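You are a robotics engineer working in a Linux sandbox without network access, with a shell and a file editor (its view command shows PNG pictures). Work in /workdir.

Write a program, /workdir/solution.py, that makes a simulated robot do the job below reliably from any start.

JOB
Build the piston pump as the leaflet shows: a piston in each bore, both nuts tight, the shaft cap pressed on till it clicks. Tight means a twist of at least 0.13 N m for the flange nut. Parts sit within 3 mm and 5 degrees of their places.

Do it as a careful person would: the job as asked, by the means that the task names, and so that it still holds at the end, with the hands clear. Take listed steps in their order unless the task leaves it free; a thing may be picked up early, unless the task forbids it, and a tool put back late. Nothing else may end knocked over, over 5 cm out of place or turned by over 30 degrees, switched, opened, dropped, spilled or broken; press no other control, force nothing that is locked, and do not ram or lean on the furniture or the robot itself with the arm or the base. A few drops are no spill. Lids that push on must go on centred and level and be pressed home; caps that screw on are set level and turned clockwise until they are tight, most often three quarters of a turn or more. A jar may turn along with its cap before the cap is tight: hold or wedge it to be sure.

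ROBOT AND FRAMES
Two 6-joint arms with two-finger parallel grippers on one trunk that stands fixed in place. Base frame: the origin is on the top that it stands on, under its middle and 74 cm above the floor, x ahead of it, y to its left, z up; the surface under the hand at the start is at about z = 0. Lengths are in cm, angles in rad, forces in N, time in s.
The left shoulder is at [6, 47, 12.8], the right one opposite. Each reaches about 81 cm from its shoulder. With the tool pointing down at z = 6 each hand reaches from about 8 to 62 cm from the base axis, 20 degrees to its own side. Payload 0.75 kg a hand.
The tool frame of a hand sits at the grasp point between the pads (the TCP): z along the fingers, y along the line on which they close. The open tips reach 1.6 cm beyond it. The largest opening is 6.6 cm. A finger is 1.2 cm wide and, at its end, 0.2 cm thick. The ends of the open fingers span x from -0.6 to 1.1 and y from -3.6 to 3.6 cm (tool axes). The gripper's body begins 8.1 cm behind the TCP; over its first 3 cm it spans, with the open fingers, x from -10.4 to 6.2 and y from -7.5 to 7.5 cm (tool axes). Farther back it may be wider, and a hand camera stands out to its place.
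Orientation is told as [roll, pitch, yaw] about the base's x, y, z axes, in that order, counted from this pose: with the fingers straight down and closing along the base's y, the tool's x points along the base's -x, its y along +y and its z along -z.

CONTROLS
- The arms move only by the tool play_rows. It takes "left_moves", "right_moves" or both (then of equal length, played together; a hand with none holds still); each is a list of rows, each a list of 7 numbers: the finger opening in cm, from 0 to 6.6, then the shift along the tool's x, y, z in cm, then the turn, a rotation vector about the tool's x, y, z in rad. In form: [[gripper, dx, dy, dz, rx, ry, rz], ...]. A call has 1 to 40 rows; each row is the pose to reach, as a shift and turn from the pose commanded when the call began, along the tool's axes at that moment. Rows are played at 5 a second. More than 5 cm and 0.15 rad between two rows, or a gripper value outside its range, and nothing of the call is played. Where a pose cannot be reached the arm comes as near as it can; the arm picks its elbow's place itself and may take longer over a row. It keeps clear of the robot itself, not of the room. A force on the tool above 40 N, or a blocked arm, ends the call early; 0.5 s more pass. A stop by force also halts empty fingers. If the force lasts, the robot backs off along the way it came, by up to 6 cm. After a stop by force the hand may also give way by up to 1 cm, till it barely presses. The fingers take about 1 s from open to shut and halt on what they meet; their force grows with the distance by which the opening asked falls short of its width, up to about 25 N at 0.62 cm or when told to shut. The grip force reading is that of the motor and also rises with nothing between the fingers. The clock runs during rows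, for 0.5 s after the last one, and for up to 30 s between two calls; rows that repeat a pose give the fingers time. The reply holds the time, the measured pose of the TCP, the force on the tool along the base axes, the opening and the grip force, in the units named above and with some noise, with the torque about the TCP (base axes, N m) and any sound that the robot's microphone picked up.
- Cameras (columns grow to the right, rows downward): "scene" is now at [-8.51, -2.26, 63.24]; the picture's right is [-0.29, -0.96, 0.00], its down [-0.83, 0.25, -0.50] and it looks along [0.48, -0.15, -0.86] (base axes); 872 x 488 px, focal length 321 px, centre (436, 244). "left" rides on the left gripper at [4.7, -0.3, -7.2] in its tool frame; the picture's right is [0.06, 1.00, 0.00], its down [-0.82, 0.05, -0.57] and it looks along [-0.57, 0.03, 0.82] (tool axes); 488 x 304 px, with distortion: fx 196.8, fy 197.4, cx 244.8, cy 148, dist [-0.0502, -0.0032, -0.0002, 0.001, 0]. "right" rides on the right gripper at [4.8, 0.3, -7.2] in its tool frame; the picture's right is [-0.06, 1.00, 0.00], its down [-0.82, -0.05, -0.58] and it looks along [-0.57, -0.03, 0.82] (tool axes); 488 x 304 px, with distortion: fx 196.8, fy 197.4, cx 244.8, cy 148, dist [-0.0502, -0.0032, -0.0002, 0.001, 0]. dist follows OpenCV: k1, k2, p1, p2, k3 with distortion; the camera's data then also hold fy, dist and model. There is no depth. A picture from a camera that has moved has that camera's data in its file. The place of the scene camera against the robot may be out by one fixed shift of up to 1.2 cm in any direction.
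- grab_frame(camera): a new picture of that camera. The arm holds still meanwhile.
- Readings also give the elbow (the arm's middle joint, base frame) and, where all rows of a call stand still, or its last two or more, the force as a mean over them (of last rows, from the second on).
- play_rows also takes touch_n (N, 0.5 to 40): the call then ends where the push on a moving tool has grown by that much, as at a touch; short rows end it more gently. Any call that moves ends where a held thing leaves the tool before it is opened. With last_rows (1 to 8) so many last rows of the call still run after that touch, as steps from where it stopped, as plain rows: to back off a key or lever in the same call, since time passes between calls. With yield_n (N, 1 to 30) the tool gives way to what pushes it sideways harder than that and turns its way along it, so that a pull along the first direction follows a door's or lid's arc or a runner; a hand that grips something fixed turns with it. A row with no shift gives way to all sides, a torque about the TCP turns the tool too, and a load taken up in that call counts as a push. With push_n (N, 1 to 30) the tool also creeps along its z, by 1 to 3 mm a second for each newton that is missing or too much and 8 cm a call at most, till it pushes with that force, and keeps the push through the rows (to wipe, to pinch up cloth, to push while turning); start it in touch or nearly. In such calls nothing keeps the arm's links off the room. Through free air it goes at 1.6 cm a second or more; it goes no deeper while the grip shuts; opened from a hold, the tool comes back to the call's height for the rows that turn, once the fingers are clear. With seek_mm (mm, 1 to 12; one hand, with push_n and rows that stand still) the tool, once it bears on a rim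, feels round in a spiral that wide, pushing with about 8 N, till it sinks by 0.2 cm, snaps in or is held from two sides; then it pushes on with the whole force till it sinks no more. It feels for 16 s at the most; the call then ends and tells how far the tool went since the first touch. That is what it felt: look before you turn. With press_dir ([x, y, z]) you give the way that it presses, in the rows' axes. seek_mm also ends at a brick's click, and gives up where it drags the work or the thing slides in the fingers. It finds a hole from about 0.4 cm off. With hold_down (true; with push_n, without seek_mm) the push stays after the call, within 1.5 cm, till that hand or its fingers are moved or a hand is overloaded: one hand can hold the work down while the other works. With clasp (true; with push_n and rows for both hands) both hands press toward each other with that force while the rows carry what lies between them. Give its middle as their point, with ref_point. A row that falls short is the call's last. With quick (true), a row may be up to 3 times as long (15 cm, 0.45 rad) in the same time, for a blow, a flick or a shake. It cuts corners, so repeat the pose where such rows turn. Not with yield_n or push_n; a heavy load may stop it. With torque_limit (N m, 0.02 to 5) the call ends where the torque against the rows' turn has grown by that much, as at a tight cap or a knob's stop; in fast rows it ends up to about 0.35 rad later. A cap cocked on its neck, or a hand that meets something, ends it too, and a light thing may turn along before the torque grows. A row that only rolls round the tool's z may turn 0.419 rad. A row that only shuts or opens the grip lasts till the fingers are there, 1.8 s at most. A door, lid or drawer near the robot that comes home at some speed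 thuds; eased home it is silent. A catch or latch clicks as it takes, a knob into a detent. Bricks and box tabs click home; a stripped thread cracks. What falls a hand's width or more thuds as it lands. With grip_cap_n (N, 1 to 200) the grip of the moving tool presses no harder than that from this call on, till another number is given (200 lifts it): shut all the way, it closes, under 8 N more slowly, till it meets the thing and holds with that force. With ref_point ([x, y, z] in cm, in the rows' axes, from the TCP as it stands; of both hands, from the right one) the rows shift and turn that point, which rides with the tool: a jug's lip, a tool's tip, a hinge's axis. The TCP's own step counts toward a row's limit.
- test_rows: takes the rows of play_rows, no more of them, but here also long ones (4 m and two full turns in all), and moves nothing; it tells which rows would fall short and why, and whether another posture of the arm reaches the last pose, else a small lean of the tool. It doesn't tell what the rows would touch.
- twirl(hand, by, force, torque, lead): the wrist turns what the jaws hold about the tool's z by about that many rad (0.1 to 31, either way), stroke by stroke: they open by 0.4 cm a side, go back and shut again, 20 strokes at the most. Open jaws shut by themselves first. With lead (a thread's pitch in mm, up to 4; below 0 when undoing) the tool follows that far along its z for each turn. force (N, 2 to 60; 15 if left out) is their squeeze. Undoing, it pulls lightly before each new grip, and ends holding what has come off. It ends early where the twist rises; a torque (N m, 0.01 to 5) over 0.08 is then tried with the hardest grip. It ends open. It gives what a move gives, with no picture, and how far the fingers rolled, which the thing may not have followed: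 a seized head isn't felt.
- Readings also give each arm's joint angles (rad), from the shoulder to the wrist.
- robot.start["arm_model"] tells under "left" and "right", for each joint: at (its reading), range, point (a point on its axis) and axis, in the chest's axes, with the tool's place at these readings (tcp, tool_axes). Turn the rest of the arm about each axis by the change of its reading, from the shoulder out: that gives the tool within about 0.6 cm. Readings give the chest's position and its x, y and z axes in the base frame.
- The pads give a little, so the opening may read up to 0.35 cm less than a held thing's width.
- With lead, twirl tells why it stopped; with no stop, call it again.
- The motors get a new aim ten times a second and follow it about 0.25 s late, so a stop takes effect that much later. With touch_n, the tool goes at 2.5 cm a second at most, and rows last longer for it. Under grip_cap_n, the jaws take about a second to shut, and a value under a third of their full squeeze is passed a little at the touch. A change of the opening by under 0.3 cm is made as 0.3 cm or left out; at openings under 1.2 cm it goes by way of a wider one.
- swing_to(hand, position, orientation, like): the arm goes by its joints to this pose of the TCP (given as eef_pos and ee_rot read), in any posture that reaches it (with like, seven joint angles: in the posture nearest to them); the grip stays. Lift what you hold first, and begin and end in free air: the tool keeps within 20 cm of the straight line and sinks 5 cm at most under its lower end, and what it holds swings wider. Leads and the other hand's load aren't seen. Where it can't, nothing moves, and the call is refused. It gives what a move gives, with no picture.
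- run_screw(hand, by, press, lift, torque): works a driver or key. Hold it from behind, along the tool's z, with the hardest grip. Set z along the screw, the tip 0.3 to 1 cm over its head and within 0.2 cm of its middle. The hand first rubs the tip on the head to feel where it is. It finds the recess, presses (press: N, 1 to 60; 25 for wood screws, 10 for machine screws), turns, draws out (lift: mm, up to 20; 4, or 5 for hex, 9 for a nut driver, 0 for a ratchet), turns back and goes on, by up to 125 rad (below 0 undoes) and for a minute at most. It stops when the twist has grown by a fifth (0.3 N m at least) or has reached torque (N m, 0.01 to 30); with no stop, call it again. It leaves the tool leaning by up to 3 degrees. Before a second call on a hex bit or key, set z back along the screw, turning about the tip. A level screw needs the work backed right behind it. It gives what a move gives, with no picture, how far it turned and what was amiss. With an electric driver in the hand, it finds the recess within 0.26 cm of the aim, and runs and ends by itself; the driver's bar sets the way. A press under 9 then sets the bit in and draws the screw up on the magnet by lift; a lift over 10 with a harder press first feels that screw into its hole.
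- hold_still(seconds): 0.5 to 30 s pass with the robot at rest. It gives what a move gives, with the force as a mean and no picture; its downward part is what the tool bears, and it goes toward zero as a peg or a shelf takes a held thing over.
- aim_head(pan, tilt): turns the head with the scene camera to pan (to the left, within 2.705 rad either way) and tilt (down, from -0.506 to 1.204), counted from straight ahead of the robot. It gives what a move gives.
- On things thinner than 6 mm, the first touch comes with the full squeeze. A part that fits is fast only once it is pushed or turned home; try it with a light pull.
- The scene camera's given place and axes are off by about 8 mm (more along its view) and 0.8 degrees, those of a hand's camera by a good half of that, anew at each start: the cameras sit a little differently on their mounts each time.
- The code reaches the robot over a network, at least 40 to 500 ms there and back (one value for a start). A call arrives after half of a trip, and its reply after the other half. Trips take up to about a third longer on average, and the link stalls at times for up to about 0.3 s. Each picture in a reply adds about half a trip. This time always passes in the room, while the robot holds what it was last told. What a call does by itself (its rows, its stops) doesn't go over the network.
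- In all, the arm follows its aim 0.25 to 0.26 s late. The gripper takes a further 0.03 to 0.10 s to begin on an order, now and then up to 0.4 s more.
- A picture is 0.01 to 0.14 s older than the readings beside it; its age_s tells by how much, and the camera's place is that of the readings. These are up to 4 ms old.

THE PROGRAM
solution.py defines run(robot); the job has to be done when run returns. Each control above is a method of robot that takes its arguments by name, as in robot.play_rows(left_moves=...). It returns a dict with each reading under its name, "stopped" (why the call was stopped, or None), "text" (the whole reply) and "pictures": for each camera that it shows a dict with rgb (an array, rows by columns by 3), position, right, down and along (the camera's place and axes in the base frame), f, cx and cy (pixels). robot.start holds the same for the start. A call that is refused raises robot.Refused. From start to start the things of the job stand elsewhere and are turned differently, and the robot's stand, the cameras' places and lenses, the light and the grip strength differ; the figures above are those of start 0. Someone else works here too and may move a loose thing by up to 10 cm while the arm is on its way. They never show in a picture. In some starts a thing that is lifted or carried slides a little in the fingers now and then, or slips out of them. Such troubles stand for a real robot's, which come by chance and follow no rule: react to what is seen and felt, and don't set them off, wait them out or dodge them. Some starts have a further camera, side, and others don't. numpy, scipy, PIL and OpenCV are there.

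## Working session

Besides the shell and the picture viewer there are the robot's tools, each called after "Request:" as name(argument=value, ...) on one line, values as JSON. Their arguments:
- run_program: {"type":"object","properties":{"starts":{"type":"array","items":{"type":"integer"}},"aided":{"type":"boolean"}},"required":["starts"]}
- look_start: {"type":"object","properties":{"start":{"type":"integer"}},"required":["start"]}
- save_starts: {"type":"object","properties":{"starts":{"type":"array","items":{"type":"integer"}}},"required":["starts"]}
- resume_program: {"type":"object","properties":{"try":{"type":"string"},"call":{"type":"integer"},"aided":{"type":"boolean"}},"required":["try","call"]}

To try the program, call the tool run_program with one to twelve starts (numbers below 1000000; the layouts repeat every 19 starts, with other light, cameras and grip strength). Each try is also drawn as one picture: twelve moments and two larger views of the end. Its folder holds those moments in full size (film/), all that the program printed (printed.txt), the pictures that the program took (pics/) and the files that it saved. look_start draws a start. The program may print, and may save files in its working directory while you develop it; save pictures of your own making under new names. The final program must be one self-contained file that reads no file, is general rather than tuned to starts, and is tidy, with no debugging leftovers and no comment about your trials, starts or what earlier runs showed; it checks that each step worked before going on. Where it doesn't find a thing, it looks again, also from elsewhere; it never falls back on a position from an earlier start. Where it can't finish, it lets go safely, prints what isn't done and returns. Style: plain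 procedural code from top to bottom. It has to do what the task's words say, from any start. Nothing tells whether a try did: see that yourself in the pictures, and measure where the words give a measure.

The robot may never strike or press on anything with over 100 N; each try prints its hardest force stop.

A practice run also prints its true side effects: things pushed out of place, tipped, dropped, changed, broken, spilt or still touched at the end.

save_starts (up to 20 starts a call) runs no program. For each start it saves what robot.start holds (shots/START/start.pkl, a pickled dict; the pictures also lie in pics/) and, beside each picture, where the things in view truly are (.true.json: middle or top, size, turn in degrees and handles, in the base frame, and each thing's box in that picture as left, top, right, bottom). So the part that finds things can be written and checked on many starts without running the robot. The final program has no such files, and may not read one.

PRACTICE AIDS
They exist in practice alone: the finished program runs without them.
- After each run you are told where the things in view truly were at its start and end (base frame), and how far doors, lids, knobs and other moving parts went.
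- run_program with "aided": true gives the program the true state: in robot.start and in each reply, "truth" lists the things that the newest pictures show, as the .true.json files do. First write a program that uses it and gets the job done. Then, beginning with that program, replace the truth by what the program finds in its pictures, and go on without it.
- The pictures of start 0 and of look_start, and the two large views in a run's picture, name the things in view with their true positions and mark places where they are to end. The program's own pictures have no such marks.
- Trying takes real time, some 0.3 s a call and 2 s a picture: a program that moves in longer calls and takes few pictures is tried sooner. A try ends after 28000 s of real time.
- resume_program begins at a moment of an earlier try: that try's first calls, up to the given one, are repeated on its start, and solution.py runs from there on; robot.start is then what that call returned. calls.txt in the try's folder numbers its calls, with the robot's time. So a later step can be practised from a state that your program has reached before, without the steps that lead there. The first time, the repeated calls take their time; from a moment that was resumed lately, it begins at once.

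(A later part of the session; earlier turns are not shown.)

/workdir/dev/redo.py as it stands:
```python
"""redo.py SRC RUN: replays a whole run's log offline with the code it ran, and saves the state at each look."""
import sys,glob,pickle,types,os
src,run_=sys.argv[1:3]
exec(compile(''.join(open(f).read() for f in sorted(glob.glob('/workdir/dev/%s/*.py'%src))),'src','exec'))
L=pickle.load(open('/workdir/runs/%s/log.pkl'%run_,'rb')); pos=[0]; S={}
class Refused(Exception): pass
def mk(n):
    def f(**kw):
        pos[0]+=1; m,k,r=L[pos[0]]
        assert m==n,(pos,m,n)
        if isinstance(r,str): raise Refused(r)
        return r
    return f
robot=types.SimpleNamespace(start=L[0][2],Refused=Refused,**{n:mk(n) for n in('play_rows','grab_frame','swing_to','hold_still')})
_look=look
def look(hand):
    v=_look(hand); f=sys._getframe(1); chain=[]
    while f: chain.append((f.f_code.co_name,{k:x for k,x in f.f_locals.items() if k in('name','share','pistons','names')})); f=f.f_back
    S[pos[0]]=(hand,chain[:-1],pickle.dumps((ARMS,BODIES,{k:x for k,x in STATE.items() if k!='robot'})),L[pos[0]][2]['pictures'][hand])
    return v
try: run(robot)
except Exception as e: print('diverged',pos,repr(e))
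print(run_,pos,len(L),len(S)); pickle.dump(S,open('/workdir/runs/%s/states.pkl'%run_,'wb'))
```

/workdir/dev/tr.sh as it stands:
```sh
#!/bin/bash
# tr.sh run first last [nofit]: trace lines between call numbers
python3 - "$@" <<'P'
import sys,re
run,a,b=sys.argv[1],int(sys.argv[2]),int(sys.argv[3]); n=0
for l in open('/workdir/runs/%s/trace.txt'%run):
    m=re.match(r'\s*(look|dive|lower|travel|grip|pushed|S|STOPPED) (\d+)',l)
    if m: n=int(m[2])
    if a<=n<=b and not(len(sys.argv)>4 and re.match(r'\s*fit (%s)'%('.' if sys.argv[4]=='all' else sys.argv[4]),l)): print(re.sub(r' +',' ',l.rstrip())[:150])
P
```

```bash
cd /workdir/dev; (echo 066_start46 066_start63 066_start71 | tr ' ' '\n' | xargs -P2 -n1 python3 redo.py src_v11 > /tmp/redo.log 2>&1 &); grep -n "s9 call" ../runs/066_start46/trace.txt; ./tr.sh 066_start46 405 460 'base|retainer|barrel|right|left|ev|.*rack|piston|plate|housing|collar' | cut -c1-110 | head -120
```

```text
1080:== checkpoint s9 call 376 t 584.5 cpu 47
 lower 405 [27.38 4.58 17.34] lag [ 3. -0.7 8.1] [-1.1, 6.4, 13.1]
 lower 406 [27.44 4.63 17.31] lag [ 3.8 -1.2 12.7] [-2.1, 1.9, 14.1]
 lower 407 [27.46 4.62 17.31] lag [ 3.8 -1.4 13.2] [0.6, 5.4, 16.1]
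 pushed 407 left 3.79 [ 6. -2.1 37.9]
 look 408 right
 fit shaft 0.34/1.00 [-0.28 0.23 0.01 0.04 0.04 -0. ]
 fit shaft 0.93/1.00 [-0.2 0.13 0.05 0.03 0.05 -0. ]
 fit shaft 0.97/1.00 [-0.6 0.31 0.11 0.05 0.09 0.01]
 fit shaft 0.96/1.00 [-0.1 0.06 0.05 0.02 0.04 -0. ]
 hold True [ 3.62 -0.53 -6.9 0.73 -0.28 -2.48]
 slide 409 [27.33 4.46 18.54]
 look 410 right
 fit shaft 0.97/1.00 [ 0.07 -0.03 0. -0. -0.01 -0. ]
 fit shaft 0.97/1.00 [ 0.07 -0.04 0. -0. -0.01 -0. ]
 fit shaft 0.97/1.00 [ 0.37 -0.21 0.01 -0.02 -0.04 -0. ]
 fit shaft 0.97/1.00 [ 0.06 -0.04 0. -0. -0.01 0. ]
 hold True [ 3.56 -0.55 -6.94 0.72 -0.28 -2.49]
 dive 411 [0.6 1.5 0.1] rot [-2. -1. -1.] n 7 trim [ 0. 1. -6. -4. 3. -2.]
 dive 412 [ 0.7 -1.4 1.1] rot [ 1. -1. 4.] n 8 trim [ 1. -0. -3. -5. 0. -1.]
 dive 413 [-1.3 0.3 -0.2] rot [0. 1. 0.] n 9 trim [ 1. 1. -6. -4. 1. -2.]
 dive 414 [ 1.2 0. -1.1] rot [-2. 0. 0.] n 10 trim [ 1. 0. -5. -4. 3. -3.]
 dive 415 [ 0.2 0.9 -1.1] rot [-1. 1. -1.] n 11 trim [-0. 0. -7. -3. 4. -5.]
 dive 416 [-0.7 -0.2 1. ] rot [ 2. -3. 2.] n 11 trim [-0. 0. -7. -3. 4. -5.]
 lower 417 [27.25 4.57 17.28] lag [ 2.2 -0.5 8.2] [-0.2, 2.4, 8.9]
 lower 418 [27.29 4.61 17.27] lag [ 2.9 -0.7 13. ] [-0.4, 2.8, 14.3]
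 lower 419 [27.32 4.69 17.26] lag [ 3.8 -0.7 13.9] [-0.5, 0.7, 12.3]
 pushed 419 left 3.82 [ 5.6 -1.2 38.2]
 look 420 right
 fit shaft 0.96/1.00 [-0.15 0.04 0.03 0.01 0.03 0. ]
 fit shaft 0.98/1.00 [-0.03 0.01 0.03 0. 0.01 -0. ]
 fit shaft 0.99/1.00 [-0.01 -0.09 0.03 -0.01 0.01 0.01]
 fit shaft 0.98/1.00 [-0. -0. 0.03 0. 0.01 -0. ]
 hold True [ 3.67 -0.5 -6.84 0.75 -0.28 -2.47]
 slide 421 [27.23 4.73 18.76]
 look 422 right
 fit shaft 0.98/1.00 [ 0.07 -0.07 -0. -0.01 -0.01 -0. ]
 fit shaft 0.97/1.00 [ 0.07 -0.07 -0. -0.01 -0.01 0. ]
 fit shaft 0.98/1.00 [ 0.27 -0.19 -0. -0.02 -0.03 0. ]
 fit shaft 0.98/1.00 [ 0.08 -0.08 -0. -0.01 -0.01 0. ]
 hold True [ 3.59 -0.48 -6.9 0.74 -0.27 -2.48]
 dive 423 [ 0.5 -1.2 1.1] rot [0. 2. 3.] n 12 trim [ 0. -0. -5. -2. 3. -4.]
 dive 424 [ 0.3 -1.2 1.1] rot [0. 2. 3.] n 13 trim [ 1. -0. -4. -2. 1. -4.]
 dive 425 [-0.7 1.4 0.8] rot [ 1. -0. -1.] n 14 trim [-0. 0. -4. -2. 0. -5.]
 dive 426 [-0.3 -0.6 0.1] rot [-2. -2. -2.] n 15 trim [ 1. 1. -5. -3. 2. -4.]
 dive 427 [-1.3 -1.6 1.3] rot [2. 1. 5.] n 15 trim [ 1. 1. -5. -3. 2. -4.]
 lower 428 [27.1 4.37 17.24] lag [ 1.5 -1.2 8. ] [-0.1, 1.4, 10.7]
 lower 429 [27.16 4.46 17.2 ] lag [ 2.7 -1.5 12.6] [-0.3, 1.0, 13.4]
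 lower 430 [27.2 4.52 17.21] lag [ 3.4 -1.6 15.1] [-1.6, 0.7, 13.8]
 pushed 430 left 3.81 [ 5.4 -2.6 38.1]
 look 431 right
 fit shaft 0.93/1.00 [-0.19 0.01 0.01 0.01 0.04 0. ]
 fit shaft 0.96/1.00 [-0.06 -0.03 0.01 0.01 0.03 -0. ]
 fit shaft 0.98/1.00 [-0.1 -0.11 0.01 -0. 0.03 0.01]
 fit shaft 0.97/1.00 [-0.02 -0.05 0.01 0. 0.02 -0. ]
 hold True [ 3.72 -0.39 -6.8 0.79 -0.27 -2.46]
 slide 432 [27.07 4.42 18.09]
 look 433 right
 fit shaft 0.84/1.00 [ 0.48 -0.08 -0.02 -0.01 -0.05 -0.02]
 fit shaft 0.84/1.00 [ 0.48 -0.07 -0.02 -0.01 -0.05 -0.02]
 fit shaft 0.85/1.00 [ 0.49 -0.08 -0.03 -0.01 -0.05 -0.02]
 fit shaft 0.84/1.00 [ 0.48 -0.07 -0.02 -0.01 -0.05 -0.02]
 hold True [ 3.36 -0.58 -7.08 0.74 -0.27 -2.5 ]
 dive 434 [ 0.1 -0.9 -0.9] rot [ 2. -1. -0.] n 16 trim [ 1. 1. -5. -3. 2. -3.]
 dive 435 [ 0.1 0.5 -0.7] rot [-2. 1. 2.] n 17 trim [ 1. 1. -6. -2. 3. -5.]
 dive 436 [0.9 1.1 4.6] rot [-1. 3. 0.] n 17 trim [ 1. 1. -6. -2. 3. -5.]
 lower 437 [26.99 4.27 17.47] lag [2.5 0.7 6.6] [-1.1, 3.6, 4.2]
 lower 438 [26.85 4.1 17.18] lag [2.5 1.5 9. ] [2.1, 10.7, 4.9]
 lower 439 [26.98 4.21 17.15] lag [ 5.1 1.4 14.9] [-0.4, 4.8, 13.3]
 lower 440 [26.97 4.2 17.15] lag [ 5. 1.5 15.8] [-0.3, 3.3, 12.6]
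 pushed 440 left 3.73 [ 4.2 -0.1 37.3]
 look 441 right
 fit shaft 0.91/1.00 [-0.27 0.21 0.03 0.03 0.04 -0. ]
 fit shaft 0.94/1.00 [-0.14 0.06 0.02 0.02 0.03 0. ]
 fit shaft 0.96/1.00 [-0.26 0.18 0.04 0.03 0.04 -0.01]
 fit shaft 0.95/1.00 [-0.09 0.03 0.01 0.02 0.02 0. ]
 hold True [ 3.63 -0.62 -6.87 0.8 -0.3 -2.49]
 grip 442 2.8 -> width 2.81 force 0.2
!! TEXT heard: thud
 slide 443 [26.82 3.71 21.88]
 rests shaft [-0. -0. 3.7 -0. 0. 0. ]
PRESS ['shaft']
 travel 445 right [ 32. -47. 36.] miss [0.19 0.09 0.03] t 706.3
 travel 446 left [27.7 4.35 25.22] miss [-0.01 -0.16 -0.12] t 710.5
 look 447 left
 fit LOSE shaft
 fit shaft 0.28/0.75 [ 0.04 0.04 -0.01 -0. -0.02 -0.14]
 fit shaft 0.35/0.80 [ 0.06 0.06 -0.21 -0.01 -0.04 -0.26]
 fit shaft 0.35/0.85 [ 0.06 0.12 -0.42 -0.02 -0.04 -0.03]
 fit shaft 0.36/0.90 [ 0.01 0.16 -0.4 -0.04 -0.03 -0.02]
 fit shaft 0.31/0.95 [-0.09 0.19 -0.28 -0.05 0.01 0.47]
 fit shaft 0.17/1.00 [-0.01 0.04 -0.06 -0.21 -0.04 -0. ]
 onseat shaft False
!! MISHAP shaft ['press_in', 'press', 'check_seats']
== checkpoint mishap447 call 447 t 710.5 cpu 52
 fit LOSE shaft
 grip 448 1.5 -> width 1.52 force 0.0
 slide 449 [27.7 4.33 29.48]
 LOOK AT [27.71 4.93 16.4 ] 8.4 0
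 travel 450 left [26.33 7.6 24.8 ] miss [-0.09 0.09 0.02] t 715.3
 look 451 left
 fit shaft 0.22/0.73 [-0.07 0. -0. -0.01 -0.01 -0.02]
 fit shaft 0.21/0.77 [-0.15 -0.04 -0.36 -0.04 0.02 -0.2 ]
 fit shaft 0.22/0.82 [ 0.01 0.1 -1.01 -0.02 -0.04 -0.17]
 fit shaft 0.22/0.87 [-0.03 0.05 -0.66 -0.01 -0.03 0.01]
 fit shaft 0.12/0.90 [-0.1 -0.03 0.14 -0.01 0.03 0.01]
 fit shaft 0.31/0.95 [-0.11 0.43 0.11 -0.25 -0.07 -0.04]
 onseat shaft False
 LOOK AT [27.71 4.93 16.4 ] 8.4 0.8
 travel 452 left [24.84 5.8 24.8 ] miss [ 0.1 -0.3 -0.11] t 718.5
 look 453 left
 fit shaft 0.20/0.72 [-0.06 -0.1 0. 0.02 -0.02 0.15]
 fit shaft 0.18/0.76 [-0.11 -0.07 -0.37 0.01 -0.04 -0.04]
 fit shaft 0.17/0.81 [-0.12 0.02 -0.72 -0.05 -0.03 -0.1 ]
 fit shaft 0.15/0.86 [-0.07 0. -0.59 -0.05 -0. 0.11]
 fit shaft 0.13/0.90 [ 0.02 0.05 -0.14 -0.02 0.01 -0.06]
 fit shaft 0.30/0.95 [-0.22 0.09 0.07 -0.21 -0.2 0.17]
 onseat shaft False
 LOOK AT [27.65 4.86 0. ] 24 0
 travel 454 left [23.53 12.86 24. ] miss [-0.1 0.06 0.11] t 721.6
 look 455 left
```

```bash
cd /workdir/dev; cat /tmp/redo.log | tail -20; ps aux | grep redo | head; ls /workdir/runs | tail -20; wc -l src/*.py
```

```text
agent    15982  0.0  0.0   3528  2376 ?        S    06:58   0:00 xargs -P2 -n1 python3 redo.py src_v11
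agent    16014  0.0  0.0   4320  2676 ?        S    06:59   0:00 grep redo
061_start49
061_start50
061_start51
061_start52
062_start1
063_start1
064_start52
065_start44
066_start39
066_start43
066_start46
066_start53
066_start54
066_start55
066_start56
066_start57
066_start61
066_start63
066_start68
066_start71
   232 src/a_geometry.py
   311 src/b_arm.py
   247 src/c_vision.py
   229 src/d_find.py
   300 src/e_plan.py
   313 src/f_search.py
   329 src/g_work.py
   172 src/h_special.py
    53 src/i_main.py
  2186 total
```

```bash
cd /workdir/dev; cat src/a_geometry.py src/b_arm.py
```

```text
"""Assembles the piston pump with two arms and their hand cameras.

Every thing has an edge model. Fitting these models to the pictures feeds one Kalman filter, which holds the poses
of the things together with the errors of the arms and cameras. Lengths are in cm, angles in rad.
"""
from collections import namedtuple

import cv2
import numpy as np
from scipy.spatial.transform import Rotation

HANDS = ('left', 'right')
ARMS = {}
BODIES = {}
STATE = {}
TURN = 2 * np.pi
inv = np.linalg.inv
norm = np.linalg.norm


class Mishap(Exception):
    """The part that it names is not where it should be, and has to be found again."""


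class Stuck(Exception):
    """The job cannot go on."""


# ---------------------------------------------------------------- poses

def frame(position=(0, 0, 0), rotation=(0, 0, 0)):
    pose = np.eye(4)
    pose[:3, :3] = cv2.Rodrigues(np.array(rotation, float))[0]
    pose[:3, 3] = position
    return pose


def upright(x=0.0, y=0.0, z=0.0, yaw=0.0):
    return frame((x, y, z), (0, 0, yaw))


def raised(pose, height):
    return upright(z=height) @ pose


def twist(pose):
    return np.r_[pose[:3, 3], Rotation.from_matrix(pose[:3, :3]).as_rotvec()]


def adjoint(pose):
    turn = pose[:3, :3]
    return np.block([[turn, np.cross(pose[:3, 3], turn.T).T], [np.zeros((3, 3)), turn]])


def moved(pose, points):
    return points @ pose[:3, :3].T + pose[:3, 3]


def carried(pose, edges):
    return np.c_[moved(pose, edges[:, :3]), edges[:, 3:] @ pose[:3, :3].T]


def yaw_of(pose):
    return np.arctan2(pose[1, 0], pose[0, 0])


def lean_of(pose):
    return np.arccos(np.clip(pose[2, 2], -1, 1))


def levelled(pose):
    return upright(*pose[:3, 3], yaw_of(pose))


def wrapped(angle, period=TURN):
    return (angle + period / 2) % period - period / 2


def grid(xs, ys, zs):
    return np.stack(np.meshgrid(xs, ys, zs), -1).reshape(-1, 3)


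def polar(radius, angle):
    return radius * np.cos(angle), radius * np.sin(angle)


# ---------------------------------------------------------------- shapes
# A shape is a list of pieces: ('edge', points with tangents), ('wall', an upright cylinder whose outline depends
# on the view) and ('solid', the faces of a convex volume, which hides edges and is kept clear of).

FACES = 22


def ring(radius, z, x=0.0, y=0.0, start=0.0, end=TURN):
    count = int(np.clip(max(radius, 1.3) * (end - start) / 0.3, 6, 44))
    angle = start + (end - start) * (np.arange(count) + 0.5) / count
    cos, sin = np.cos(angle), np.sin(angle)
    return [('edge', np.c_[x + radius * cos, y + radius * sin, z + 0 * cos, -sin, cos, 0 * cos])]


def line(first, last, spacing=0.6):
    first, span = np.array(first, float), np.subtract(last, first)
    count = int(np.clip(norm(span) / spacing, 3, 28))
    share = (np.arange(count)[:, None] + 0.5) / count
    return [('edge', np.c_[first + share * span, np.tile(span / norm(span), (count, 1))])]


def outline(corners, z):
    return [piece for k in range(len(corners)) for piece in line((*corners[k - 1], z), (*corners[k], z))]


def solid(faces):
    faces = np.array(faces, float)
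    return [('solid', np.resize(faces / norm(faces[:, :3], axis=1, keepdims=True), (FACES, 4)))]


def prism(angles, reaches, bottom, top, x=0.0, y=0.0):
    cos, sin = np.cos(angles), np.sin(angles)
    return solid([*np.c_[cos, sin, 0 * cos, reaches + x * cos + y * sin], (0, 0, 1, top), (0, 0, -1, -bottom)])


def cuboid(length, width, bottom, top, x=0.0, y=0.0):
    return prism(np.arange(4) * TURN / 4, np.array([length, width, length, width]) / 2, bottom, top, x, y)


def block(length, width, bottom, top, x=0.0, y=0.0):
    corners = [(x + a * length / 2, y + b * width / 2) for a, b in ((-1, -1), (1, -1), (1, 1), (-1, 1))]
    return outline(corners, top) + cuboid(length, width, bottom, top, x, y)


def rod(radius, bottom, top, x=0.0, y=0.0):
    return [('wall', (x, y, radius, bottom, top))] + prism(np.arange(20) * TURN / 20, radius * 0.99, bottom, top, x, y)


def disc(radius, bottom, top, x=0.0, y=0.0):
    return rod(radius, bottom, top, x, y) + ring(radius, top, x, y) + ring(radius, bottom, x, y)


def seven_holes(radius, z):
    return [piece for k in range(7) for piece in ring(radius, z, *polar(BORE_CIRCLE, k * TURN / 7))]


def flange(bottom, top):
    bend = np.arccos((4.0 - 1.6) / STUD)
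    pieces = []
    for z in (bottom, top):
        for side, base in ((1, 0.0), (-1, np.pi)):
            pieces += ring(1.6, z, side * STUD, 0, base - bend, base + bend)
            pieces += ring(4.0, z, 0, 0, base + bend, base + np.pi - bend)
            for flank in (base + bend, base - bend):
                x, y = polar(1.6, flank)
                pieces += line((*polar(4.0, flank), z), (side * STUD + x, y, z))
    half = np.array([-bend, -0.8, -0.4, 0, 0.4, 0.8, bend, 1.45, 1.69])
    angles = np.r_[half, half + np.pi]
    return pieces + prism(angles, np.maximum(4.0, STUD * np.abs(np.cos(angles)) + 1.6) - 0.03, bottom, top)


def fingers(opening):
    pieces = []
    for side in (1, -1):
        y = opening / 2
        pieces += line((0.915, side * (y + 0.299), 1.4), (1.505, side * (y + 1.616), -1.6), 0.22)
        pieces += line((0.0, side * (y - 0.009), 1.628), (0.75, side * (y + 0.007), 1.66), 0.15)
        pieces += line((-0.195, side * (y + 0.019), 1.4), (-2.318, side * (y + 0.605), -4.4), 0.22)
        pieces += solid([(0, 0, 1, 1.6), (0, 0, -1, 7.0), (1, 0, 0.197, 1.17), (-1, 0, 0.366, 0.69),
                         (0, -side, -0.101, -y - 0.18), (0, side, 0.439, y + 0.89)])
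        pieces += cuboid(2.6, 2.5, -7.0, -2.6, 1.3, side * (y + 1.7))
    return pieces


STUD = 6.8
BORE_CIRCLE = 2.1
PISTON_SOCKETS = [(-6, -2), (-2, -2), (2, -2), (6, -2), (-4, 2), (0, 2), (4, 2)]
HEXAGON = [polar(0.98, (k + 0.5) * TURN / 6) for k in range(6)]
SHAPES = {
    'base': block(22, 12, 0, 1.2) + flange(1.2, 4.0) + rod(0.79, 4.0, 5.5) + ring(0.66, 5.6)
    + [piece for x in (-1, 1) for piece in rod(0.49, 4.0, 6.9, x * STUD) + ring(0.41, 7.0, x * STUD)
       + cuboid(1.5, 2.0, 1.2, 2.8, x * 2.1, -4.2) + ring(0.75, 1.3, x * 10, 5) + ring(0.75, 1.3, x * 10, -5)],
    'plate rack': block(25, 8, 0, 1.2) + [piece for x in (-8.5, 0, 8.5) for piece in rod(1.3, 1.2, 2.4, x)[1:]],
    'piston rack': block(17, 8.4, 0, 1.2) + [piece for at in PISTON_SOCKETS for piece in block(2.4, 2.4, 1.2, 3, *at)],
    'shaft rack': block(16, 9, 0, 1.2) + block(3.2, 3.2, 1.2, 4, 5.5, 2.2),
    'valve plate': disc(2.88, 0, 0.6) + ring(0.91, 0.6)
    + [piece for r in (1.83, 2.36) for a in (0, np.pi) for piece in ring(r, 0.6, start=a + 0.5, end=a + 2.6)],
    'barrel': disc(2.88, 0, 3.97) + rod(1.0, 4, 5) + ring(1.0, 5) + ring(0.87, 5) + seven_holes(0.6, 3.97),
    'collar': disc(1.49, 0, 0.9) + rod(1.25, 0.9, 1.4) + ring(1.25, 1.4) + ring(1.09, 1.4),
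    'retainer': disc(2.88, 0, 0.4) + ring(1.325, 0.4) + seven_holes(0.61, 0.4),
    'piston': disc(0.79, 4.27, 4.7) + rod(0.52, 3.5, 4.27) + ring(0.48, 3.45) + disc(0.545, 0.03, 3.04),
    'shaft': rod(0.79, 0.1, 10.7) + ring(0.72, 10.78) + ring(0.75, 0.05),
    'thrust plate': disc(2.88, 0, 0.6) + ring(0.91, 0.6),
    'bearing': disc(1.74, 0, 1.1) + ring(0.87, 1.1) + ring(1.12, 1.1) + ring(1.43, 1.1),
    'housing': flange(0, 1.2) + disc(3.58, 1.2, 7.8) + disc(2.39, 7.8, 9.8) + ring(0.95, 9.8)
    + ring(0.54, 1.2, STUD) + ring(0.54, 1.2, -STUD),
    'nut': rod(1.09, 0, 0.2) + ring(1.09, 0.2) + ring(0.5, 1.4) + prism(np.arange(6) * TURN / 6, 0.84, 0, 1.4)
    + outline(HEXAGON, 1.4) + [piece for corner in HEXAGON for piece in line((*corner, 0.3), (*corner, 1.3))],
    'cap': disc(1.09, 0, 1.9),
    'leaflet': [piece for x in (-21, 21) for piece in line((x, 0, 0), (x, 15.3, 26.4), 1.5)]
    + line((-21, 0, 0.1), (21, 0, 0.1), 1.5) + line((-21, 15.3, 26.4), (21, 15.3, 26.4), 1.5)
    + solid([(1, 0, 0, 21), (-1, 0, 0, 21), (0, 0, -1, 0), (0, 0, 1, 26.5), (0, -26.4, 15.3, 0), (0, 26.5, 3.7, 511)]),
}
# The flanks of lying steel mirror the table, so that it looks slimmer than it is.
SLIM = {'piston': rod(0.33, 0.03, 3.1) + ring(0.33, 0.03) + rod(0.5, 3.5, 4.27) + rod(0.76, 4.27, 4.7) + ring(0.76, 4.7),
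        'shaft': disc(0.47, 0.1, 10.7)}
RACKS = {
    'plate rack': {'valve plate': (-8.5, 0, 2.4), 'retainer': (0, 0, 2.4), 'thrust plate': (8.5, 0, 2.4)},
    'piston rack': {f'piston {k + 1}': (*at, 1.2) for k, at in enumerate(PISTON_SOCKETS)},
    'shaft rack': {'collar': (-5.5, 2.2, 1.2), 'bearing': (0, 2.0, 1.2), 'shaft': (5.5, 2.2, 1.2),
                   'nut 1': (-5.5, -2.6, 1.2), 'nut 2': (-0.5, -2.6, 1.2), 'cap': (4.5, -2.8, 1.2)},
}
# A part's width between the pads, the height at which they pinch it, how far the fingertips reach past that, the
# opening to come with, its own height, and how many turned poses of it look the same.
Part = namedtuple('Part', 'width pinch depth opening height symmetry')
ROUND = 42
PARTS = {'valve plate': Part(5.76, 0.35, 0.25, 6.6, 0.6, 2), 'barrel': Part(5.76, 3.1, 0.9, 6.6, 5.0, 7),
         'collar': Part(2.98, 0.6, 0.35, 4.0, 1.4, ROUND), 'retainer': Part(5.76, 0.2, 0.4, 6.6, 0.4, 7),
         'piston': Part(1.38, 4.48, 1.25, 3.0, 4.7, ROUND), 'shaft': Part(1.58, 7.4, 1.1, 2.8, 10.8, ROUND),
         'thrust plate': Part(5.76, 0.3, 0.4, 6.6, 0.6, ROUND), 'bearing': Part(3.48, 0.65, 0.4, 4.5, 1.1, ROUND),
         'housing': Part(4.78, 9.0, 0.8, 6.2, 9.8, 2), 'nut': Part(1.68, 0.9, 0.5, 2.8, 1.4, 6),
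         'cap': Part(2.18, 1.3, 0.7, 3.2, 1.9, ROUND)}


def kind_of(name):
    return name.rstrip(' 1234567')


def part_of(name):
    return PARTS[kind_of(name)]


def pieces_of(shape, kind):
    return [data for sort, data in shape if sort == kind]


# ---------------------------------------------------------------- arm geometry

LOWEST = np.array([-2.95, -1.70, 0.10, -2.95, 0.15, -2.92])
HIGHEST = np.array([2.95, 1.17, 3.00, 2.95, 2.15, 2.92])
POINTING_DOWN = np.diag([-1.0, 1.0, -1.0, 1.0])


def about_y(angle):
    cos, sin = np.cos(angle), np.sin(angle)
    return np.array([[cos, 0, sin], [0, 1, 0], [-sin, 0, cos]])


def about_z(angle):
    cos, sin = np.cos(angle), np.sin(angle)
    return np.array([[cos, -sin, 0], [sin, cos, 0], [0, 0, 1]])


def links(hand, q):
    """The tool's pose at these joint angles, with a point on each joint's axis and the axes."""
    upper = about_z(q[0]) @ about_y(q[1])
    fore = upper @ about_y(q[2]) @ about_z(q[3])
    tool = np.eye(4)
    tool[:3, :3] = fore @ about_y(q[4]) @ about_z(q[5])
    shoulder = ARMS[hand]['shoulder']
    elbow = shoulder + upper @ (6, 0, 30)
    wrist = elbow + 30 * fore[:, 2]
    tool[:3, 3] = wrist + 20 * tool[:3, 2]
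    return (tool, np.array([shoulder, shoulder, elbow, wrist, wrist, wrist]),
            np.array([(0, 0, 1), upper[:, 1], upper[:, 1], fore[:, 2], fore[:, 1], tool[:3, 2]]))


def joints_for(hand, tool):
    wrist = tool[:3, 3] - 20 * tool[:3, 2] - ARMS[hand]['shoulder']
    upper, crank = np.hypot(6, 30), np.arctan2(6, 30)
    bend = np.arccos(np.clip((wrist @ wrist - upper ** 2 - 900) / (60 * upper), -1, 1))
    waist = np.arctan2(wrist[1], wrist[0])
    rise = np.arctan2(np.hypot(*wrist[:2]), wrist[2]) - np.arctan2(30 * np.sin(bend), upper + 30 * np.cos(bend))
    rest = (about_z(waist) @ about_y(rise + bend)).T @ tool[:3, :3]
    return np.array([waist, rise - crank, bend + crank, np.arctan2(rest[1, 2], rest[0, 2]),
                     np.arccos(np.clip(rest[2, 2], -1, 1)), np.arctan2(rest[2, 1], -rest[2, 0])])


def in_range(q, margin=0.0):
    return bool(np.all(q > LOWEST + margin) and np.all(q < HIGHEST - margin) and q[2] > 0.45 + margin)


def error_terms(q):
    """How the eight error parameters (six offsets, and the sag of shoulder and elbow) show in the joints."""
    terms = np.eye(6, 8)
    terms[2, 7] = np.sin(q[1] + q[2]) - 0.8
    terms[1, 6] = np.sin(q[1] + 0.2) + 0.6 * terms[2, 7] - 0.4
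    return terms


def true_tool(hand, q):
    """Where the tool truly is when the motors read q."""
    arm = ARMS[hand]
    tool = links(hand, q + error_terms(q) @ arm['errors'][:8])[0]
    return frame(arm['errors'][8:11]) @ tool @ frame(arm['errors'][11:14], arm['errors'][14:])


def motor_angles(hand, tool):
    """What the motors must read for the tool to be truly at this pose."""
    errors = ARMS[hand]['errors']
    q = joints_for(hand, frame(-errors[8:11]) @ tool @ inv(frame(errors[11:14], errors[14:])))
    return q - error_terms(q) @ errors[:8]


def tool_pose(position, heading, tilt=0.0):
    """The tool at a position, its camera looking along the heading, its fingers tilted that way from straight down."""
    return upright(*position, heading) @ frame(rotation=(0, -tilt, 0)) @ POINTING_DOWN


def bearing_from(hand, point):
    shoulder = ARMS[hand]['shoulder']
    return np.arctan2(point[1] - shoulder[1], point[0] - shoulder[0])


def range_from(hand, point):
    return norm(point[:2] - ARMS[hand]['shoulder'][:2])


# ---------------------------------------------------------------- the filter

SLOT = 6
DRIFT = np.array([0.06, 0.06, 0.06, 0.003, 0.003, 0.003])
ARM_DOUBT = np.r_[0.015, 0.015, 0.015, 0.03, 0.03, 0.03, 0.008, 0.008, 0.6, 0.6, 0.6, DRIFT]
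MOUNT_DOUBT = (0.3, 0.3, 0.55, 0.006, 0.006, 0.006)
MOUNTS = {'left': frame((4.76, -0.28, -7.15), (-0.4898, -0.4619, 1.4594)),
          'right': frame((4.76, 0.29, -7.15), (-0.4686, -0.4981, 1.5740))}


def new_slot(size):
    used = len(STATE['cov'])
    STATE['cov'] = np.pad(STATE['cov'], (0, size))
    return slice(used, used + size)


def forget(slot, doubt):
    STATE['cov'][slot, :] = 0
    STATE['cov'][:, slot] = 0
    STATE['cov'][slot, slot] = np.diag(np.square(doubt))


def about(pose, doubt):
    """A doubt that is given in a frame which is placed relative to a body."""
    return adjoint(pose) * doubt


def loosen(name, doubt):
    slot, spread = BODIES[name]['slot'], np.diag(doubt) if np.ndim(doubt) == 1 else doubt
    STATE['cov'][slot, slot] += spread @ spread.T


def place_body(name, parent, pose, doubt):
    """Enters a body, or enters it anew, at a pose relative to its parent: another body, a hand or the room (None)."""
    slot = BODIES[name]['slot'] if name in BODIES else STATE['spare'].pop() if STATE['spare'] else new_slot(SLOT)
    BODIES[name] = {'parent': parent, 'pose': pose, 'slot': slot}
    forget(slot, doubt)


def pose_of(name):
    if name is None:
        return np.eye(4)
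    if name in ARMS:
        return true_tool(name, ARMS[name]['q'])
    return pose_of(BODIES[name]['parent']) @ BODIES[name]['pose']


def sensitivity(name):
    """How a body's pose in the room changes with the filter's state."""
    if name is None:
        return np.zeros((6, len(STATE['cov'])))
    if name in BODIES:
        result = sensitivity(BODIES[name]['parent'])
        result[:, BODIES[name]['slot']] += adjoint(pose_of(name))
        return result
    arm = ARMS[name]
    terms = error_terms(arm['q'])
    _, points, axes = links(name, arm['q'] + terms @ arm['errors'][:8])
    result = sensitivity(None)
    result[:, arm['slot']] = np.c_[np.c_[np.cross(points, axes), axes].T @ terms, np.eye(6, 3), adjoint(pose_of(name))]
    return result


def relative(name, other):
    """A body's pose as seen from another, how that changes with the state, and its covariance."""
    pose = pose_of(name)
    change = adjoint(inv(pose)) @ (sensitivity(name) - sensitivity(other))
    return inv(pose_of(other)) @ pose, change, change @ STATE['cov'] @ change.T + 1e-9 * np.eye(6)


def take_in(name, other, pose, cov):
    """Updates the filter with a better pose and covariance of one body relative to another."""
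    _, change, prior = relative(name, other)
    gain = STATE['cov'] @ change.T @ inv(prior)
    for _ in range(3):
        step = gain @ twist(inv(pose_of(name)) @ pose_of(other) @ pose)
        for arm in ARMS.values():
            arm['errors'] = arm['errors'] + step[arm['slot']]
        for body in BODIES.values():
            body['pose'] = body['pose'] @ frame(step[body['slot']][:3], step[body['slot']][3:])
    result = STATE['cov'] - gain @ (prior - cov) @ gain.T
    STATE['cov'] = (result + result.T) / 2


def let_drift(hand, keep):
    """The part of an arm's error that its model does not explain fades and is renewed as the arm moves."""
    arm = ARMS[hand]
    slot = slice(arm['slot'].stop - SLOT, arm['slot'].stop)
    arm['errors'][-SLOT:] *= keep
    STATE['cov'][slot, :] *= keep
    STATE['cov'][:, slot] *= keep
    STATE['cov'][slot, slot] += np.diag((1 - keep ** 2) * DRIFT ** 2)


def read_tool(reply, hand):
    turn = Rotation.from_euler('xyz', reply[hand + '_ee_rot']).as_rotvec()
    return frame(reply[hand + '_eef_pos'], turn) @ POINTING_DOWN


def note(reply):
    for hand, arm in ARMS.items():
        q = joints_for(hand, read_tool(reply, hand))
        let_drift(hand, np.exp(-0.002 - norm(q - arm['q']) / 0.5))
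        arm['q'], arm['width'] = q, reply[hand + '_width']
    sounds = reply['text'].partition('heard:')[2]
    STATE['clicks'] += 'click' in sounds or 'snap' in sounds
    return reply


def begin(robot):
    start = robot.start
    BODIES.clear()
    STATE.update(robot=robot, cov=np.zeros((0, 0)), spare=[], clicks=0, busy=None, last_seen={}, leads=[], aimed=None, shunned=[],
                 stock={'barrel', 'housing', *(part for parts in RACKS.values() for part in parts)})
    for hand in HANDS:
        arm = ARMS[hand] = {'shoulder': np.round(np.add(start['chest position'], start['arm_model'][hand]['point'][1]), 1),
                            'errors': np.zeros(len(ARM_DOUBT)), 'slot': new_slot(len(ARM_DOUBT)), 'trims': {},
                            'width': start[hand + '_width'], 'opening': OPEN, 'held': None, 'in step': False}
        tool = read_tool(start, hand)
        arm['q'] = arm['command'] = joints_for(hand, tool)
        arm['camera shift'] = start['pictures'][hand]['position'] - (tool @ MOUNTS[hand])[:3, 3]
        forget(arm['slot'], ARM_DOUBT)
        place_body(hand + ' camera', hand, MOUNTS[hand], MOUNT_DOUBT)
        place_body(hand + ' fingers', hand, np.eye(4), np.full(6, 1e-4))


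# ---------------------------------------------------------------- moving

OPEN = 6.6
# How far a command has to lead its joint to lower or to raise the angle, and how that grows with the arm's reach.
LEAD = np.array([[-4, -32, -14, -4, -5, -4], [4, -2, 1, 4, 6, 4]]) / 1000
LEAD_PER_CM = np.array([[0, -0.85, 0, 0, 0, 0], [0, -0.4, 0, 0, 0, 0]]) / 1000
ROWS_PER_CALL = 28


def rows_through(hand, commands, openings):
    """Pairs of opening and joint command, with steps that are too long for a row split up."""
    steps, last = [], ARMS[hand]['command']
    for opening, q in zip(openings, commands):
        change = twist(inv(links(hand, last)[0]) @ links(hand, q)[0])
        longest_turn = 0.4 if np.array_equal(q[:5], last[:5]) else 0.135
        count = 1 + int(max(norm(change[:3]) / 4.5, norm(change[3:]) / longest_turn))
        steps += [(opening, between) for between in np.linspace(last, q, count + 1)[1:]]
        last = q
    return steps


def has_let_slip(hand):
    arm = ARMS[hand]
    return arm['held'] and arm['width'] < part_of(arm['held']).width - 0.7


def send(hand, commands, openings=(), **options):
    """Plays joint commands as rows. The first rows may have openings of their own; the others have the arm's."""
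    arm = ARMS[hand]
    steps = rows_through(hand, commands, [*openings] + [arm['opening']] * len(commands))
    while True:
        batch, steps = steps[:ROWS_PER_CALL], steps[ROWS_PER_CALL:]
        back = inv(links(hand, arm['command'])[0])
        rows = [[float(opening), *twist(back @ links(hand, q)[0]).tolist()] for opening, q in batch]
        reply = note(STATE['robot'].play_rows(**{hand + '_moves': rows}, **options))
        arm['command'] = arm['q'] if reply['stopped'] else batch[-1][1]
        arm['in step'] &= not reply['stopped'] and 'out of reach' not in reply['text']
        if has_let_slip(hand):
            raise Mishap(arm['held'])
        if reply['stopped'] or not steps:
            return reply


def leads(hand, q):
    """The leads that lower, hold and raise each joint's angle in this posture."""
    lower, higher = LEAD + LEAD_PER_CM * (range_from(hand, links(hand, q)[1][3]) - 35)
    return np.array([lower, (lower + higher) / 2, higher])


def follow(hand, path, trim=0.0, **options):
    """Runs through joint angles, with each command leading its joint by what friction takes in that direction."""
    rest, way, commands = ARMS[hand]['q'], np.ones(6, int), []
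    for q in path:
        going = np.abs(q - rest) > 0.0008
        way, rest = np.where(going, 2 * (q > rest), way), np.where(going, q, rest)
        commands.append(q + leads(hand, q)[way, np.arange(6)] + trim)
    return send(hand, commands, **options)


def timed(hand, path, speed):
    """Resamples a dense joint path into rows of at most that many cm, easing in and out."""
    tools = [links(hand, q)[0] for q in path]
    steps = np.array([twist(inv(a) @ b) for a, b in zip(tools, tools[1:])])
    lengths = np.maximum(norm(steps[:, :3], axis=1) / speed, norm(steps[:, 3:], axis=1) / 0.095)
    along = np.r_[0, np.cumsum(lengths + 1e-9)]
    count = int(np.ceil(along[-1] + min(1.4, along[-1] * 0.7)))
    pace = np.minimum(1, 0.45 * np.minimum(np.arange(count) + 1, np.arange(count, 0, -1)))
    marks = np.cumsum(pace) / pace.sum() * along[-1]
    return np.array([np.interp(marks, along, column) for column in np.transpose(path)]).T


def straight(hand, first, last):
    """Joint angles along a straight line between two true poses of the tool."""
    change = twist(inv(first) @ last)
    count = 2 + int(max(norm(change[:3]), norm(change[3:]) * 15))
    return [motor_angles(hand, first @ frame(change[:3] * k, change[3:] * k)) for k in np.linspace(0, 1, count)]


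def slide(hand, tool, speed=2.0):
    return follow(hand, timed(hand, straight(hand, pose_of(hand), tool), speed))


def set_grip(hand, opening):
    ARMS[hand]['opening'] = opening
    return send(hand, [ARMS[hand]['command']] * 2)


def get_in_step(hand):
    """Rows count from the commanded pose, which is known only roughly after a stop. A swing sets it exactly."""
    arm = ARMS[hand]
    if arm['in step']:
        return
    q = np.clip(arm['q'], LOWEST, HIGHEST) - (0, 0.02, 0, 0, 0, 0)
    goal = links(hand, q)[0] @ POINTING_DOWN
    try:
        reply = note(STATE['robot'].swing_to(
            hand=hand, position=goal[:3, 3].tolist(), like=np.insert(q, 2, 0).tolist(),
            orientation=Rotation.from_matrix(goal[:3, :3]).as_euler('xyz').tolist()))
    except STATE['robot'].Refused:
        return
    arm['command'], arm['in step'] = arm['q'] if reply['stopped'] else q, not reply['stopped']
```

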